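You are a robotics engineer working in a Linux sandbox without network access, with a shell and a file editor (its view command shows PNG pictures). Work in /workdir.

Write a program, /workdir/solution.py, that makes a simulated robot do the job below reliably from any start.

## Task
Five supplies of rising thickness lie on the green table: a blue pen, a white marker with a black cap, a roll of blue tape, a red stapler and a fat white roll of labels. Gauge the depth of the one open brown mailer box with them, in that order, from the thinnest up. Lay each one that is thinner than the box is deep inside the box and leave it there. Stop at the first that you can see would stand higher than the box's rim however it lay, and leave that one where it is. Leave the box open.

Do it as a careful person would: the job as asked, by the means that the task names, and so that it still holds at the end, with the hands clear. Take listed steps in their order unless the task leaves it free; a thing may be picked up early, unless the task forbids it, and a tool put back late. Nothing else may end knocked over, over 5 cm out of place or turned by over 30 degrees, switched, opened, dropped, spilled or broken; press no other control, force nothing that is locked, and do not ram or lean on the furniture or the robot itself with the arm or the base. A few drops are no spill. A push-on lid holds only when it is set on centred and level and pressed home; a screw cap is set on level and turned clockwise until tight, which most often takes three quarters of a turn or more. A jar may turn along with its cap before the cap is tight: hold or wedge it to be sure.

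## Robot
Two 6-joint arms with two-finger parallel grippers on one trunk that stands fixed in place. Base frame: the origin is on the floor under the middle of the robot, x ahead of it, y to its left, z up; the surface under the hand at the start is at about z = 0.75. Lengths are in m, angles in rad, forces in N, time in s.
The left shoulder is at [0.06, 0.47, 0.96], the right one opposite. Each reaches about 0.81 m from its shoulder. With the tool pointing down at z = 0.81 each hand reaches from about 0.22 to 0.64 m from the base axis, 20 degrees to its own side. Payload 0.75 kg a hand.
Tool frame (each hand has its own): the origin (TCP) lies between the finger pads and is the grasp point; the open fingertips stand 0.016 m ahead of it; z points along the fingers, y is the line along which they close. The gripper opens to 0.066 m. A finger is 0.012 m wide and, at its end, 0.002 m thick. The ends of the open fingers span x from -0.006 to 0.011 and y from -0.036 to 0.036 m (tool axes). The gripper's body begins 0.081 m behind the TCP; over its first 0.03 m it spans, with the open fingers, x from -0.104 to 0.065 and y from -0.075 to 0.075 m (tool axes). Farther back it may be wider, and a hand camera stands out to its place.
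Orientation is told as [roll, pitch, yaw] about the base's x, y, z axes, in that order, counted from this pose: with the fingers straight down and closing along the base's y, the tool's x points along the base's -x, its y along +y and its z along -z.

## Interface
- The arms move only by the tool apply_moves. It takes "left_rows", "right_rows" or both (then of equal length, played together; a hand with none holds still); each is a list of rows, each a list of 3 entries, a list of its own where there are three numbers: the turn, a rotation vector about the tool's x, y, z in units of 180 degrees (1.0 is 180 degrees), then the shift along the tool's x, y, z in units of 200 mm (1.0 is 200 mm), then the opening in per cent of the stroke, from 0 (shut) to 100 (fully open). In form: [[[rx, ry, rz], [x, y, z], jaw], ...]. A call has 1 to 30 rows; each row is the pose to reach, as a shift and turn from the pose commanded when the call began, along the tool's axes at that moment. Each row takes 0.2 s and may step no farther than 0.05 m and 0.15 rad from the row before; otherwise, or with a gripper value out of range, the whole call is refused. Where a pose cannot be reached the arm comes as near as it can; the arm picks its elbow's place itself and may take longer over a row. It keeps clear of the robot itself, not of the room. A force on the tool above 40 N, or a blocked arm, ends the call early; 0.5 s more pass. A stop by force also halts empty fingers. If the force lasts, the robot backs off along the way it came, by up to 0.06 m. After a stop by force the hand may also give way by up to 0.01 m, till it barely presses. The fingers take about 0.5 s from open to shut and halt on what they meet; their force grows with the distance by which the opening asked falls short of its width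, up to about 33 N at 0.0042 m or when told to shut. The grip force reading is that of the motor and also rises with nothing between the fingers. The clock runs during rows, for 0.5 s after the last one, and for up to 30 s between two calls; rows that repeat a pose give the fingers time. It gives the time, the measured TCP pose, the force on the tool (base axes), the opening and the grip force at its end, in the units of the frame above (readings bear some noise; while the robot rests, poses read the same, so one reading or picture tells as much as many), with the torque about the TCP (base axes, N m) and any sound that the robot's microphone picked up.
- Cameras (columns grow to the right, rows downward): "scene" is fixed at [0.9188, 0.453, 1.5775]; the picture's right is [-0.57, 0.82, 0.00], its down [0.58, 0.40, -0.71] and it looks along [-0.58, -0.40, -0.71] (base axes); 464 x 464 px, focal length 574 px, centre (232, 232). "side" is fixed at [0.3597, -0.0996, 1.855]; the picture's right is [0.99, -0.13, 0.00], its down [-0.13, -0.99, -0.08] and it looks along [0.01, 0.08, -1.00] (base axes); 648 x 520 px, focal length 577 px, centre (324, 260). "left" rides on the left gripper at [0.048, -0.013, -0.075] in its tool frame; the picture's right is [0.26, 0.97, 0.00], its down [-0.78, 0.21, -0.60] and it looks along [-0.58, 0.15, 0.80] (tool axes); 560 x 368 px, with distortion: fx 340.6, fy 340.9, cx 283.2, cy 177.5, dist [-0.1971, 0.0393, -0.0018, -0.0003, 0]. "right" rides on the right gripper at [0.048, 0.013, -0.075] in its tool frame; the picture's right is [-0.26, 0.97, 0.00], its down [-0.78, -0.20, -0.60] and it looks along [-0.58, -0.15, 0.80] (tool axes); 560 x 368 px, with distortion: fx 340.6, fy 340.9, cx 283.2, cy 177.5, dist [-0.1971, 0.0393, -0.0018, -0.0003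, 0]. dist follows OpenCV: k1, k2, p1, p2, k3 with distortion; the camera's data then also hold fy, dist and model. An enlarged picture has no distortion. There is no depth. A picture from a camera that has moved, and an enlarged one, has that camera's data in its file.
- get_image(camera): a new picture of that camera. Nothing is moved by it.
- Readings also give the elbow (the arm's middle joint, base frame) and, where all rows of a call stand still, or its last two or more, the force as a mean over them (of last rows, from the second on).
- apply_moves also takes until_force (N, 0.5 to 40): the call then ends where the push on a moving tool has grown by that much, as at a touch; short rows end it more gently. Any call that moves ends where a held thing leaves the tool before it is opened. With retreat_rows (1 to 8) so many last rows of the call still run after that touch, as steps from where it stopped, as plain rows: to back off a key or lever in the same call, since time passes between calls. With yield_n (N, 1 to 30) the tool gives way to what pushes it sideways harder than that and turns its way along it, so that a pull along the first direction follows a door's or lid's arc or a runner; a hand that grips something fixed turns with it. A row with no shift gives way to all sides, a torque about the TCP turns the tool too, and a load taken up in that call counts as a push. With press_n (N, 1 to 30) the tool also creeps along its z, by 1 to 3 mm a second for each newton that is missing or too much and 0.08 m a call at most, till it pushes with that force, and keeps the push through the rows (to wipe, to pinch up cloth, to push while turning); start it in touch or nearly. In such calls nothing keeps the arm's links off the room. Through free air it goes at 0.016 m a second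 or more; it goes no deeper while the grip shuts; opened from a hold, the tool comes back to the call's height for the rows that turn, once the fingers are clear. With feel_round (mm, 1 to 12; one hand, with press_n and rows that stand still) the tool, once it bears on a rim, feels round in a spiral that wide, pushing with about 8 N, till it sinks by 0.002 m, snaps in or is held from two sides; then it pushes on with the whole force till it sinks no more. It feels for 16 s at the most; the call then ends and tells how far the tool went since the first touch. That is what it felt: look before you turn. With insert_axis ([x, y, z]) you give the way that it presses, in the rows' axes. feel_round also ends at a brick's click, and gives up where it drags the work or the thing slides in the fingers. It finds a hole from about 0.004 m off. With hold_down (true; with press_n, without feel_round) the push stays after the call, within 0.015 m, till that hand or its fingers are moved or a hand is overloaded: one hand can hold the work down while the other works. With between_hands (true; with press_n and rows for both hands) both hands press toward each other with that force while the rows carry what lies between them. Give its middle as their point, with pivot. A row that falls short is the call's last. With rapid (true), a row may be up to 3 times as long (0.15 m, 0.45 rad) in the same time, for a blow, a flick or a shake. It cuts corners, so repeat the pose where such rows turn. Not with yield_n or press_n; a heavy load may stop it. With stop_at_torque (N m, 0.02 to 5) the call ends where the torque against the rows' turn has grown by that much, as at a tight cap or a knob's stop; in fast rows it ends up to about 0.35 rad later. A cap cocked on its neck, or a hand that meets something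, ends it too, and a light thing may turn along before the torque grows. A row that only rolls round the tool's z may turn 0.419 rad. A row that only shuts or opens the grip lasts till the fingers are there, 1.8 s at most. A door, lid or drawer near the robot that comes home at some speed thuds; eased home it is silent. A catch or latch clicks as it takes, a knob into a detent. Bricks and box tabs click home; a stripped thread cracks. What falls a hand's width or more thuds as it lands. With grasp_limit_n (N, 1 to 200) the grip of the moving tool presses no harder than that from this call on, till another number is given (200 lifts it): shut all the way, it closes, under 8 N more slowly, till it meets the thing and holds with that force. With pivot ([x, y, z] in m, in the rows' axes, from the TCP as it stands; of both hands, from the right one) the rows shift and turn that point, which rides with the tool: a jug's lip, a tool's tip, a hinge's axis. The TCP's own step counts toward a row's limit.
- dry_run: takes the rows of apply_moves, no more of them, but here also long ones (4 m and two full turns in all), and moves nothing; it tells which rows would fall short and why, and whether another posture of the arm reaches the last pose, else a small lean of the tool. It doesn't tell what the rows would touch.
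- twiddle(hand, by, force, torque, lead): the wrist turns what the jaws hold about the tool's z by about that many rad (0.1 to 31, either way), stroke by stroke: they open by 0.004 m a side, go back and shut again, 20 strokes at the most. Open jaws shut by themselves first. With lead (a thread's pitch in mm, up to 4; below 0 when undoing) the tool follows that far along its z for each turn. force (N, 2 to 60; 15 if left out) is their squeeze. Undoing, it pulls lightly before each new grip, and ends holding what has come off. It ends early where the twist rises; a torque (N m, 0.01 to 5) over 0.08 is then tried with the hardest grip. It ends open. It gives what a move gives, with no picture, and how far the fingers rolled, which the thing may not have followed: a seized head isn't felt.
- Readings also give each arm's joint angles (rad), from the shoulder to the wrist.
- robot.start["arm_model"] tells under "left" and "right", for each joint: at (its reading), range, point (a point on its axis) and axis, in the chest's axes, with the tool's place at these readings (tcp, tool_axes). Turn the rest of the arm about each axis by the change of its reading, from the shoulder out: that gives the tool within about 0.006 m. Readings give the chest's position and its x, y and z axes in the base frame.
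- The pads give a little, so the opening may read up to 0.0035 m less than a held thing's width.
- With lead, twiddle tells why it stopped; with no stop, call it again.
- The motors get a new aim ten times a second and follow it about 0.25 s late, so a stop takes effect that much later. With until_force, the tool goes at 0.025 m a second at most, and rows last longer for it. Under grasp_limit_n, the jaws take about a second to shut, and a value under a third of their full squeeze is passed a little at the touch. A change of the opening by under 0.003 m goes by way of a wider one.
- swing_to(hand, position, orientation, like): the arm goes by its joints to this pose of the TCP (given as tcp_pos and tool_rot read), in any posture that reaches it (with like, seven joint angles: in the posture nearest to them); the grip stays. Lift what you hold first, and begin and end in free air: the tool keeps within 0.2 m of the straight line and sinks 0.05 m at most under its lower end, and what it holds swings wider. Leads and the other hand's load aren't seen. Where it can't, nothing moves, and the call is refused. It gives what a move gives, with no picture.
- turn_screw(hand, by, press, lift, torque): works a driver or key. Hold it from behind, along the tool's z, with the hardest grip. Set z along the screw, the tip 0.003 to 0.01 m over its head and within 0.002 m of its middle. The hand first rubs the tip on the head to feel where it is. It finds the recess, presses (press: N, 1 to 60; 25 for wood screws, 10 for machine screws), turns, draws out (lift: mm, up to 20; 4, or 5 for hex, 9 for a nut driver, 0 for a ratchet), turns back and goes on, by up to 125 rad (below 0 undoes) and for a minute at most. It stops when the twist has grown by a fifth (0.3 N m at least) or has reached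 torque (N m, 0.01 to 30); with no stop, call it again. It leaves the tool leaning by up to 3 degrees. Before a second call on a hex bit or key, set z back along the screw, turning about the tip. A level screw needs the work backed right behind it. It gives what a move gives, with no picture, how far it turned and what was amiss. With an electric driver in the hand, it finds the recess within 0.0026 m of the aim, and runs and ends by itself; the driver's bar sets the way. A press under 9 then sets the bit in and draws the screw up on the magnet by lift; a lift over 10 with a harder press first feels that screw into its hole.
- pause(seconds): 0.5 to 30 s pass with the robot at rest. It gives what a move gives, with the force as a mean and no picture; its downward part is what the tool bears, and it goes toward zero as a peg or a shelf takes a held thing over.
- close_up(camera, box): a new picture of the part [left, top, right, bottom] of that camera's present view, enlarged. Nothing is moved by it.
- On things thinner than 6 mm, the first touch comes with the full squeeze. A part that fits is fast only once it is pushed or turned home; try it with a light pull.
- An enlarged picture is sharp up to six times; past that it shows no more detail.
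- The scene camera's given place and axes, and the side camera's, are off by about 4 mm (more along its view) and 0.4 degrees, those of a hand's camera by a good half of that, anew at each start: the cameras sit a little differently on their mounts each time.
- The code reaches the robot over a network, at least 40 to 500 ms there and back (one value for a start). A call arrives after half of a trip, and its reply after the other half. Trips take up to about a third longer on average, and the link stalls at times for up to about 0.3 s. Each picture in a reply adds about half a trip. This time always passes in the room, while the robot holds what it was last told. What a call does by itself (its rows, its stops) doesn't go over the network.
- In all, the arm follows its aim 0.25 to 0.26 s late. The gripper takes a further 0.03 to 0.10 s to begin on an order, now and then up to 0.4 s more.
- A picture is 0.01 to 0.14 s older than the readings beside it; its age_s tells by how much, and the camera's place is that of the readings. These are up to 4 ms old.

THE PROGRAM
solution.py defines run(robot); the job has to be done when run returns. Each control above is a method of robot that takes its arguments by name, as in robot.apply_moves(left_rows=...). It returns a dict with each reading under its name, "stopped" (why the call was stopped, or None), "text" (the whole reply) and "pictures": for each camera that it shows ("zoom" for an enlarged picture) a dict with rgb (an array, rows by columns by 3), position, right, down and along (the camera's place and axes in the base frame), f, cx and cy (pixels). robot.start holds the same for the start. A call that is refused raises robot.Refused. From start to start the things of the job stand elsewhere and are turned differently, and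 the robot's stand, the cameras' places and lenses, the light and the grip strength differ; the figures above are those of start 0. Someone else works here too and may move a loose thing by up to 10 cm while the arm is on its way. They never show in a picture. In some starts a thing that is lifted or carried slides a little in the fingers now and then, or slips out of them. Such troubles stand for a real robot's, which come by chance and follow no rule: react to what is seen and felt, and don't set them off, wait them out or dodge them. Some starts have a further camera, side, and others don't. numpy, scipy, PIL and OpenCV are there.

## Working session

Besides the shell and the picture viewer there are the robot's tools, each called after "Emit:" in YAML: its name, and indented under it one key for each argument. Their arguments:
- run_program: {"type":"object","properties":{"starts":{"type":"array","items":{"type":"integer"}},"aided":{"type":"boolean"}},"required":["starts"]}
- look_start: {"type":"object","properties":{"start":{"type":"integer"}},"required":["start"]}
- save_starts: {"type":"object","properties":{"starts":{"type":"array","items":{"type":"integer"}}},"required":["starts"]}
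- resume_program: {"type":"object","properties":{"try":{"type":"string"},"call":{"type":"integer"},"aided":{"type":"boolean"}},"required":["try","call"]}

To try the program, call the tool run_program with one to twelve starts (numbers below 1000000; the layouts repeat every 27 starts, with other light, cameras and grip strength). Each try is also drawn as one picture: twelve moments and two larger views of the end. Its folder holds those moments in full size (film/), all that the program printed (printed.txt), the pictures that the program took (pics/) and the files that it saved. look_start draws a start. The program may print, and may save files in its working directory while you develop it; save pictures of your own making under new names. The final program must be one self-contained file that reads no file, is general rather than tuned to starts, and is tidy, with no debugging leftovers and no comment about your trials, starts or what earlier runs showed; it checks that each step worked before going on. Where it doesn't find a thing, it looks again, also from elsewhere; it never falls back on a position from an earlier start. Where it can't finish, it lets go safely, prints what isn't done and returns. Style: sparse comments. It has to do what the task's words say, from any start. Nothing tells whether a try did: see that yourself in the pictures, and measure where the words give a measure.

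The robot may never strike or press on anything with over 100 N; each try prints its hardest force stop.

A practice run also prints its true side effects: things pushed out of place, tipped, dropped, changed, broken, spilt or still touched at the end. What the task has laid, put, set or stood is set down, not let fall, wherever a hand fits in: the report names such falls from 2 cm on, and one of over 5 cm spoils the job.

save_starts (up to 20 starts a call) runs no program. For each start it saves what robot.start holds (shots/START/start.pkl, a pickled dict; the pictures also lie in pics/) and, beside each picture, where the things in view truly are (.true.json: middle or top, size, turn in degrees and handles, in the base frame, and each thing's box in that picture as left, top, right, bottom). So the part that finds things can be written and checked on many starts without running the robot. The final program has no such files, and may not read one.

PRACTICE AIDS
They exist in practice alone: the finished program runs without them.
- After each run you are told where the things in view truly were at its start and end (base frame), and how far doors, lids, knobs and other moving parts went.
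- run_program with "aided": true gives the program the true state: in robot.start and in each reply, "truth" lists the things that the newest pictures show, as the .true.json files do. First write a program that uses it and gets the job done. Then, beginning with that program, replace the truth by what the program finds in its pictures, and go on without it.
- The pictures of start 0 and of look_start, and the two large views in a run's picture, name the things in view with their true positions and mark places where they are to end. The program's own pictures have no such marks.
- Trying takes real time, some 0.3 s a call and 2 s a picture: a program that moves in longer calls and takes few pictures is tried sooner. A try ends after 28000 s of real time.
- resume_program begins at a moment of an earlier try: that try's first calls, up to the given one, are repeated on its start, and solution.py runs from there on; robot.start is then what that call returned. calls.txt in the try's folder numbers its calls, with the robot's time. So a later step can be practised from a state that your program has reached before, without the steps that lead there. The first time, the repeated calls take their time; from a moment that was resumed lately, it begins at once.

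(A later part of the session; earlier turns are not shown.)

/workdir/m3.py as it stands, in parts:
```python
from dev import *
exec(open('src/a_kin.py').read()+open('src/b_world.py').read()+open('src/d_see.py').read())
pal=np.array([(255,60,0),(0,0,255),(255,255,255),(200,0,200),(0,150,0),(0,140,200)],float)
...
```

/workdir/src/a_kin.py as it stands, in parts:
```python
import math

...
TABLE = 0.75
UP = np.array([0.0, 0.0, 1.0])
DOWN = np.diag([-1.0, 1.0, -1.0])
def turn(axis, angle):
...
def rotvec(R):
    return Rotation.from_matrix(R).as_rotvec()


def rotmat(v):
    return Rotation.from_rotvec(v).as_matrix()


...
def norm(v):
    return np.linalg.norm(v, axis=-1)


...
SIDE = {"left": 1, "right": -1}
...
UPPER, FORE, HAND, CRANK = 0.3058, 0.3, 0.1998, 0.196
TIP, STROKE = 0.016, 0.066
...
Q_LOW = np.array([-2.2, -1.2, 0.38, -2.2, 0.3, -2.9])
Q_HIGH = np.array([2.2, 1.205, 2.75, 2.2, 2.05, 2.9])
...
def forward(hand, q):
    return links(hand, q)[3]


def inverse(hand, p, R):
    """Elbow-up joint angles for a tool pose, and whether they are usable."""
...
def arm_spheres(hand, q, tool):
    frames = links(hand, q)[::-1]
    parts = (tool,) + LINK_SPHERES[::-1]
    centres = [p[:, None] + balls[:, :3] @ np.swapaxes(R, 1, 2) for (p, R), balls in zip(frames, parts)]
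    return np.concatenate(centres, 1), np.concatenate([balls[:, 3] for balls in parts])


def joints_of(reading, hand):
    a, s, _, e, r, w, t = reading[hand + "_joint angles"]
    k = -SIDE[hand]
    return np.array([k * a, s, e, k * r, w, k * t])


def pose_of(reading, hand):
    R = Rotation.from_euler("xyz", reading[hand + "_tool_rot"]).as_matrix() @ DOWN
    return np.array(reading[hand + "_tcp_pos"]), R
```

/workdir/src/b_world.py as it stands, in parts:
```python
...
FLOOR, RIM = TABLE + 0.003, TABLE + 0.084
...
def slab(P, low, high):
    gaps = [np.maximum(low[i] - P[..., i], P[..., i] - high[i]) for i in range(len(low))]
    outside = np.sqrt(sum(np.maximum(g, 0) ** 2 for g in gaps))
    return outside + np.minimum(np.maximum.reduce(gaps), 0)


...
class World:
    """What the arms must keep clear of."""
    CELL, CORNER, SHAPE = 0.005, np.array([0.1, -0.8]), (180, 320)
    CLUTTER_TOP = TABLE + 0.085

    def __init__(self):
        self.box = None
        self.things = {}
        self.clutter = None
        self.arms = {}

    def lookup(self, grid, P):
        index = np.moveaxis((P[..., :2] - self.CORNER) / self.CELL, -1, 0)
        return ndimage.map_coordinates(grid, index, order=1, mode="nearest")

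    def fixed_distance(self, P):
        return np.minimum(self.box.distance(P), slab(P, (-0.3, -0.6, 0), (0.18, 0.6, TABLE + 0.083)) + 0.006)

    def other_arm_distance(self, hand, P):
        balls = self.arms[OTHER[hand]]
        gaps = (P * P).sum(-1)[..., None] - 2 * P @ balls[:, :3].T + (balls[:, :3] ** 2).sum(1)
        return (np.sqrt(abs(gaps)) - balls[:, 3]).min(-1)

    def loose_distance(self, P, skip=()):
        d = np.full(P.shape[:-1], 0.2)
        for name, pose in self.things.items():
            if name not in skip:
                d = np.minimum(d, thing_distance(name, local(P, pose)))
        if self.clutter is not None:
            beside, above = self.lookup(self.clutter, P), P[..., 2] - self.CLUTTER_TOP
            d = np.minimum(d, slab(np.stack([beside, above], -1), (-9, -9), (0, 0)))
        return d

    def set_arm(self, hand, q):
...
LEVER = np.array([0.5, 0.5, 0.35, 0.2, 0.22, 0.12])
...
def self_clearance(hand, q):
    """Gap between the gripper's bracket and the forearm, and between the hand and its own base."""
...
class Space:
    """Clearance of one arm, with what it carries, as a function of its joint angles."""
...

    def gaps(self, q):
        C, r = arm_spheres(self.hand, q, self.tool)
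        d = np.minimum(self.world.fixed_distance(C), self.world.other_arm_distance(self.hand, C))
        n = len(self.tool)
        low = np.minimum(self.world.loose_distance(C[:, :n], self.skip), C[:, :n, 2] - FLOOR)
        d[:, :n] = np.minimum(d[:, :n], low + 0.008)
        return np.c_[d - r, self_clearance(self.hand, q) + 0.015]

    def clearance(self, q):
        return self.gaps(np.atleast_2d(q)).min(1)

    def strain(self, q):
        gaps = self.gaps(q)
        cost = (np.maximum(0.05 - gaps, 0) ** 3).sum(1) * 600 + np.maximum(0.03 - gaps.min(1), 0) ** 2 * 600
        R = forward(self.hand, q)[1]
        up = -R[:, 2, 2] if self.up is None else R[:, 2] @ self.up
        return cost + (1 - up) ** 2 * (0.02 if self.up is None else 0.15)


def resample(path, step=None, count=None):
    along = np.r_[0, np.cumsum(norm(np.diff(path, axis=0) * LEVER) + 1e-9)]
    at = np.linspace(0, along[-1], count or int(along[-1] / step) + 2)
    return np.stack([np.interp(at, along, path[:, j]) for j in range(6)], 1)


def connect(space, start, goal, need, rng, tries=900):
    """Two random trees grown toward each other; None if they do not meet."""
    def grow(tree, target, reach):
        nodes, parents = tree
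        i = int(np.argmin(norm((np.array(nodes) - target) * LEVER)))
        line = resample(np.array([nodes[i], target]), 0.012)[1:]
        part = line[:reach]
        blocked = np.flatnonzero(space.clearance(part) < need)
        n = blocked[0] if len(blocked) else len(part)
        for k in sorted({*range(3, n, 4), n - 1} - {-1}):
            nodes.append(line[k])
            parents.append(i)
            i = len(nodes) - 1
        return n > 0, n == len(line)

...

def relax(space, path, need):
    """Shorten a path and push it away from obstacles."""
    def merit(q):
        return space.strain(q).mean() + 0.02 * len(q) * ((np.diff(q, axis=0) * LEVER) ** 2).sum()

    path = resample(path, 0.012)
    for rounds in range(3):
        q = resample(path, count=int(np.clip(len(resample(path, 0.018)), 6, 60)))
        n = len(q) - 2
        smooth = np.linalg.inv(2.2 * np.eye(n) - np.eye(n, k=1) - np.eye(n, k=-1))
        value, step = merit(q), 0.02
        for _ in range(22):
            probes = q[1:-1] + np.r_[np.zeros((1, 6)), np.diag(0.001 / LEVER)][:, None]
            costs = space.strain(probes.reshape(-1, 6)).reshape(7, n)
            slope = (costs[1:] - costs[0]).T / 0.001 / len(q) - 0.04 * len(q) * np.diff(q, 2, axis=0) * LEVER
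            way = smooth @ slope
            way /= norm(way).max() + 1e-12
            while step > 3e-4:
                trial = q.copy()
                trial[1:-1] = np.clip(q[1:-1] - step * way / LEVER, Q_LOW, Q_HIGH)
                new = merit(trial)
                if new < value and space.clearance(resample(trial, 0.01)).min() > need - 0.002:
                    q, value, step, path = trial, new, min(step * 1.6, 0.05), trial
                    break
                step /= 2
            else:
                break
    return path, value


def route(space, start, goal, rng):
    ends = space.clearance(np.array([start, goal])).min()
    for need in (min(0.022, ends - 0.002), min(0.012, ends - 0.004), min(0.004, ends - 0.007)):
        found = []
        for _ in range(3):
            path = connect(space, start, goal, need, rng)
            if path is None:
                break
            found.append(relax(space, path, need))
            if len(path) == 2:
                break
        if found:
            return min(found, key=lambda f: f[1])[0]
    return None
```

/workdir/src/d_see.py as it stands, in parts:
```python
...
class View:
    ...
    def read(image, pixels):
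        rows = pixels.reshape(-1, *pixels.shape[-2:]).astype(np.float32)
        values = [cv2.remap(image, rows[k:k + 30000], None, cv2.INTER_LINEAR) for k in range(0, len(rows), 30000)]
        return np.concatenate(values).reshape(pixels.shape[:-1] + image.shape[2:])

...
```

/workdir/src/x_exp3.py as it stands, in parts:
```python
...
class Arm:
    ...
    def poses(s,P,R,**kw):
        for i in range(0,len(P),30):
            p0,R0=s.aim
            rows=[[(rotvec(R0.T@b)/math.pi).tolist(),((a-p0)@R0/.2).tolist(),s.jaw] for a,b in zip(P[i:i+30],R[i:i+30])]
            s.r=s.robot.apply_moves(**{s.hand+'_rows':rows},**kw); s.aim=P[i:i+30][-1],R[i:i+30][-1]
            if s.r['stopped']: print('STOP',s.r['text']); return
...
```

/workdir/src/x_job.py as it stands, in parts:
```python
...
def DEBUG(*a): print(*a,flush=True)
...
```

View /workdir/v/h12.png

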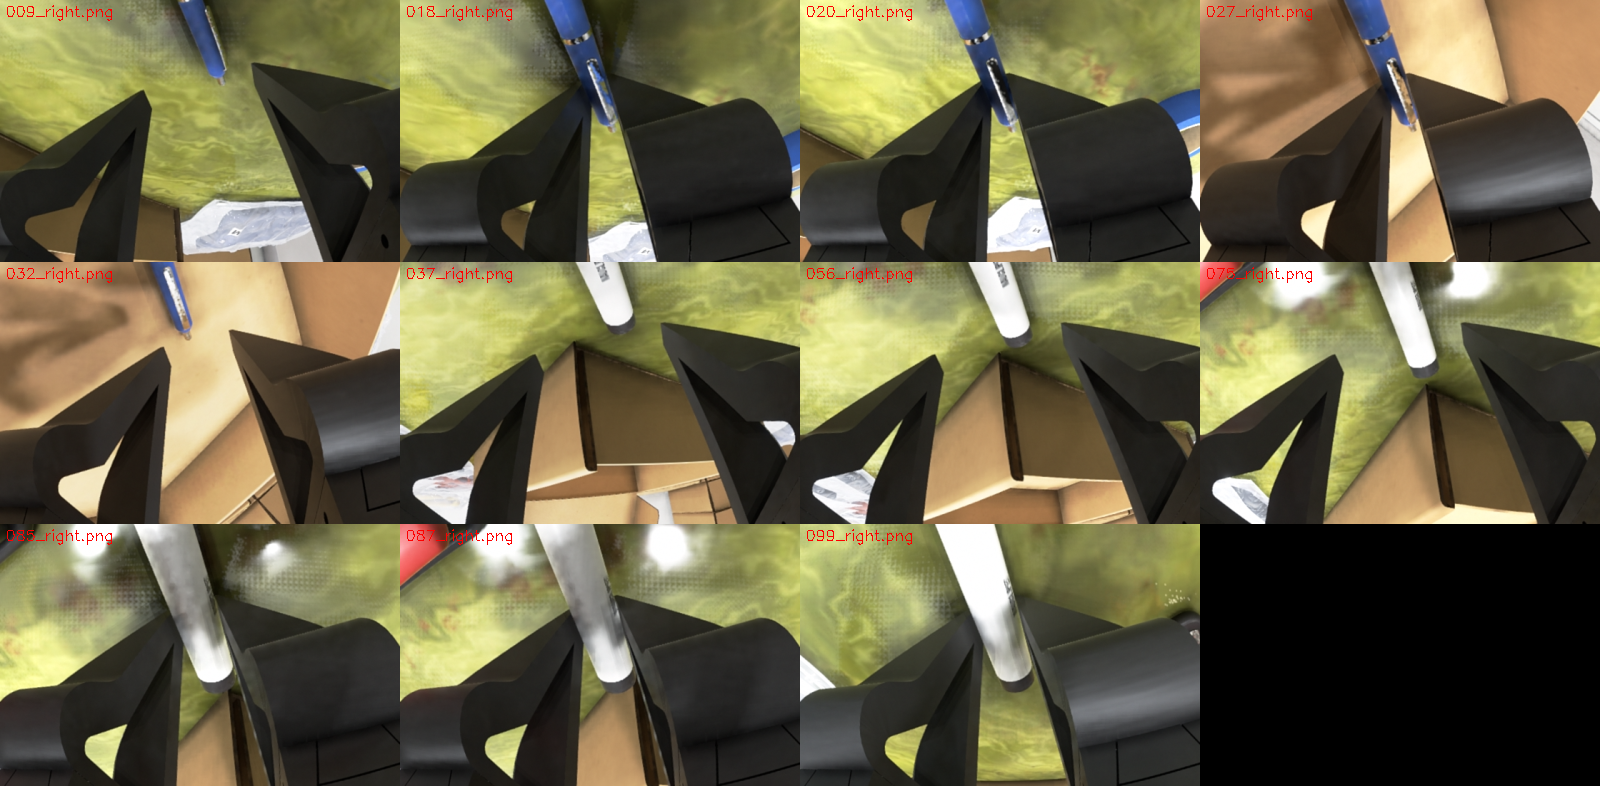

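```bash
cd /workdir && cp -r src src_old && python - <<'E'
import re
s=open('src/b_world.py').read()
# world: clutter as a mound
s=s.replace('''        if self.clutter is not None:
            beside, above = self.lookup(self.clutter, P), P[..., 2] - self.CLUTTER_TOP
            d = np.minimum(d, slab(np.stack([beside, above], -1), (-9, -9), (0, 0)))
        return d
''','''        beside, height = self.lookup(self.clutter, P), P[..., 2] - TABLE
        mound = np.maximum.reduce([beside, 0.7 * (beside + height - 0.035), height - self.CLUTTER_HEIGHT])
        return np.minimum(d, mound)
''')
s=s.replace('''    CELL, CORNER, SHAPE = 0.005, np.array([0.1, -0.8]), (180, 320)
    CLUTTER_TOP = TABLE + 0.085
''','''    CELL, CORNER, SHAPE = 0.005, np.array([0.1, -0.8]), (180, 320)
    CELLS = np.dstack([np.stack(np.indices(SHAPE), -1) * CELL + CORNER, np.full(SHAPE, TABLE)])
    CLUTTER_HEIGHT = 0.085
''')
s=s.replace('''        self.clutter = None
''','''        self.clutter = self.bare = np.full(self.SHAPE, -1.0)
''')
a=s.index('    def gaps(self, q):'); b=s.index('def resample(')
s=s[:a]+'''    def gaps(self, q):
        """Gaps to the fixed obstacles, to the table and what lies on it, and to the arm itself."""
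        C, r = arm_spheres(self.hand, q, self.tool)
        n = len(self.tool)
        fixed = np.minimum(self.world.fixed_distance(C), self.world.other_arm_distance(self.hand, C))
        loose = np.minimum(self.world.loose_distance(C[:, :n], self.skip), C[:, :n, 2] - FLOOR)
        return fixed - r, loose + 0.008 - r[:n], self_clearance(self.hand, q)[:, None] + 0.015

    def clearances(self, q):
        return np.stack([gaps.min(1) for gaps in self.gaps(q)], 1)

    def strain(self, q):
        gaps = np.hstack(self.gaps(q))
        cost = (np.maximum(0.05 - gaps, 0) ** 3).sum(1) * 600 + np.maximum(0.03 - gaps.min(1), 0) ** 2 * 600
        R = forward(self.hand, q)[1]
        up = -R[:, 2, 2] if self.up is None else R[:, 2] @ self.up
        return cost + (1 - up) ** 2 * (0.02 if self.up is None else 0.15)


'''+s[b:]
s=s.replace('def connect(space, start, goal, need, rng, tries=900):','def connect(slack, start, goal, rng, tries=900):')
s=s.replace('blocked = np.flatnonzero(space.clearance(part) < need)','blocked = np.flatnonzero(slack(part) < 0)')
s=s.replace('def relax(space, path, need):','def ease(space, path, slack):')
s=s.replace('space.clearance(resample(trial, 0.01)).min() > need - 0.002','slack(resample(trial, 0.01)).min() > -0.002')
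a=s.index('def route(')
s=s[:a]+'''def route(space, start, goal, rng):
    """A joint path that keeps the widest berth it can; only near its ends may it be as tight as they are."""
    ends = np.array([start, goal])
    at_ends = space.clearances(ends) - 0.003

    def slack(q):
        away = norm((q[:, None] - ends) * LEVER)[..., None]
        return (space.clearances(q) - np.minimum((at_ends + 0.2 * away).min(1), berth)).min(1)

    for berth in (0.022, 0.012, 0.004, -0.004):
        found = []
        for _ in range(3):
            path = connect(slack, start, goal, rng)
            if path is None:
                break
            found.append(ease(space, path, slack))
            if len(path) == 2:
                break
        if found:
            return min(found, key=lambda f: f[1])[0]
    return None
'''
open('src/b_world.py','w').write(s)
E
cat > src/e_arm.py <<'E'


# ---------------------------------------------------------------- motion

class Trouble(Exception):
    """A step did not go as planned; the job looks again and retries."""


def lead(q, way):
    """How far each joint's aim must lie past its goal to overcome weight and friction."""
    reach = UPPER * math.sin(q[1] + CRANK) + FORE * math.sin(q[1] + q[2])
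    shoulder_sag = 0.004 + 0.035 * reach
    sag = np.array([0, shoulder_sag + 0.002, 0.01, 0, 0, 0])
    return way * np.array([0.003, shoulder_sag, 0.008, 0.005, 0.005, 0.006]) - sag


class Arm:
    def __init__(self, robot, world, hand, rng):
        self.robot, self.world, self.hand, self.rng = robot, world, hand, rng
        self.jaw, self.load = STROKE, None
        self.take(robot.start)
        self.aim, self.goal, self.way = None, self.q, np.zeros(6)

    def take(self, reading):
        self.reading = reading
        self.q = joints_of(reading, self.hand)
        self.pose = pose_of(reading, self.hand)
        self.width = reading[self.hand + "_gripper_width"]
        self.world.set_arm(self.hand, self.q)

    def sync(self):
        """Makes the commanded pose known by commanding the measured one."""
        self.aim, self.goal, self.way = self.pose, self.q, np.zeros(6)
        with suppress(self.robot.Refused):
            self.take(self.robot.swing_to(hand=self.hand, position=self.reading[self.hand + "_tcp_pos"],
                                          orientation=self.reading[self.hand + "_tool_rot"],
                                          like=self.reading[self.hand + "_joint angles"]))

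    def send(self, poses):
        """Plays absolute poses as rows."""
        while poses:
            p0, R0 = self.aim
            rows = []
            for p, R in poses[:30]:
                spin = rotvec(R0.T @ R)
                if norm(spin) > 2.6:
                    break
                rows.append([(spin / math.pi).tolist(), ((p - p0) @ R0 / 0.2).tolist(), 100 * self.jaw / STROKE])
            try:
                self.take(self.robot.apply_moves(**{self.hand + "_rows": rows}))
                stopped = self.reading["stopped"]
            except self.robot.Refused as refusal:
                stopped = refusal
            if stopped:
                DEBUG("STOP", self.reading["text"])
                self.sync()
                raise Trouble(f"the {self.hand} arm halted ({stopped})")
            self.aim, poses = poses[len(rows) - 1], poses[len(rows):]

    def play(self, path, pace):
        """Follows a joint path; pace is the longest step of a row at each of its points."""
        if self.aim is None:
            self.sync()
        aims = []
        for q in path:
            self.way = np.clip(self.way + (q - self.goal) / 0.003, -1, 1)
            self.goal = q
            aims.append(q + lead(q, self.way))
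        aims = np.vstack([inverse(self.hand, *self.aim)[0], aims])
        fine = np.concatenate([np.linspace(a, b, 9)[1:] for a, b in zip(aims, aims[1:])])
        P, R = forward(self.hand, fine)
        P, R = np.vstack([self.aim[0], P]), np.concatenate([self.aim[1][None], R])
        pace = np.repeat(np.broadcast_to(pace, len(path)), 8)
        rows = np.cumsum(np.maximum(norm(np.diff(P, axis=0)) / pace,
                                    norm(rotvec(np.swapaxes(R[:-1], 1, 2) @ R[1:])) / np.minimum(5 * pace, 0.12)))
        picks = np.searchsorted(rows, np.linspace(0, rows[-1], int(rows[-1]) + 2)[1:-1]).tolist() + [len(rows) - 1]
        self.send([(P[k + 1], R[k + 1]) for k in picks])

    def space(self):
        return Space(self.world, self.hand, max(self.width, self.jaw), self.load)

    def go(self, p, R):
        space = self.space()
        q, reachable = inverse(self.hand, p, R)
        path = route(space, self.goal, np.clip(q, Q_LOW, Q_HIGH), self.rng)
        if path is None:
            raise Trouble(f"there is no free path for the {self.hand} arm")
        path = resample(path, 0.003)
        room = ndimage.minimum_filter1d(space.clearances(path).min(1), 15)
        DEBUG("go", self.hand, "room", (space.clearances(path).min(0) * 1000).round(), "ends", (space.clearances(path[[0, -1]])[:, 0] * 1000).round(), "len", len(path) * 3, reachable)
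        self.play(path, np.clip(room * 0.7, 0.01, 0.036))

    def line(self, p, R):
        p0, R0 = forward(self.hand, self.goal)
        spin = rotvec(R0.T @ R)
        t = np.linspace(0, 1, int(max(norm(p - p0) / 0.003, norm(spin) / 0.02)) + 2)[1:, None]
        path, _ = inverse(self.hand, p0 + t * (p - p0), R0 @ rotmat(t * spin))
        if norm(forward(self.hand, path[-1])[0] - p) > 0.005 or abs(path - path.clip(Q_LOW, Q_HIGH)).max() > 0.05:
            raise Trouble(f"the place is out of the {self.hand} arm's reach")
        self.play(path, 0.012)

    def above(self, p, R, height):
        """The best place over a pose to come down from or to rise to, with the fingers sliding in their own plane."""
        space, flat = self.space(), UP - R[:, 1] * R[2, 1]
        options = []
        for way in (flat, UP, flat - R[:, 2], -R[:, 2], flat - 3 * R[:, 2]):
            for part in (1, 0.7, 0.4):
                target = p + way / max(way[2], 0.3) * height * part
                q, ok = inverse(self.hand, np.linspace(p, target, 6)[1:], np.tile(R, (5, 1, 1)))
                options.append((space.strain(q).mean() + 2 * (1 - part) + 1e3 * (not ok.all()), target))
        return min(options, key=lambda option: option[0])[1]

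    def rise(self, height):
        p, R = forward(self.hand, self.goal)
        self.line(self.above(p, R, height), R)

    def lower(self, p, R, beyond):
        """Steps down to a pose, or this far beyond it, until a touch; returns how far above the pose it rests."""
        heights, pushes = [], []
        for step in range(14):
            aim = 0.014 - 0.003 * step
            self.line(p + aim * UP, R)
            heights.append(self.pose[0][2] - p[2])
            pushes.append(self.reading[self.hand + "_contact_force"][2])
            DEBUG("   lower", round(aim * 1000), "pos", np.round((self.pose[0] - p) * 1000, 1), self.reading[self.hand + "_contact_force"])
            stalled = step > 1 and heights[-3] - heights[-1] < 0.001
            if stalled or pushes[-1] - np.median(pushes[:3]) > 7 or heights[-1] > aim + 0.013:
                break
            if heights[-1] < 0.0015 - beyond:
                break
        self.goal, self.way = self.q, np.zeros(6)
        self.play(self.q[None], 0.03)
        DEBUG("   relaxed", np.round((self.pose[0] - p) * 1000, 1), self.reading[self.hand + "_contact_force"])
        return heights[-1]

    def grip(self, opening):
        self.jaw = opening
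        self.send([self.aim] * 3)

    def park(self):
        side = SIDE[self.hand]
        rest = np.array([0.05, 0.2 * side, 0.97]), turn(2, -side * math.pi / 2) @ DOWN
        if abs(self.q - inverse(self.hand, *rest)[0]).max() > 0.1:
            self.go(*rest)
E
sed -i 's/^import math$/import math\nfrom contextlib import suppress/' src/a_kin.py; grep -n least_squares src/[a-e]*.py
```

```text
src/a_kin.py:7:from scipy.optimize import least_squares
```

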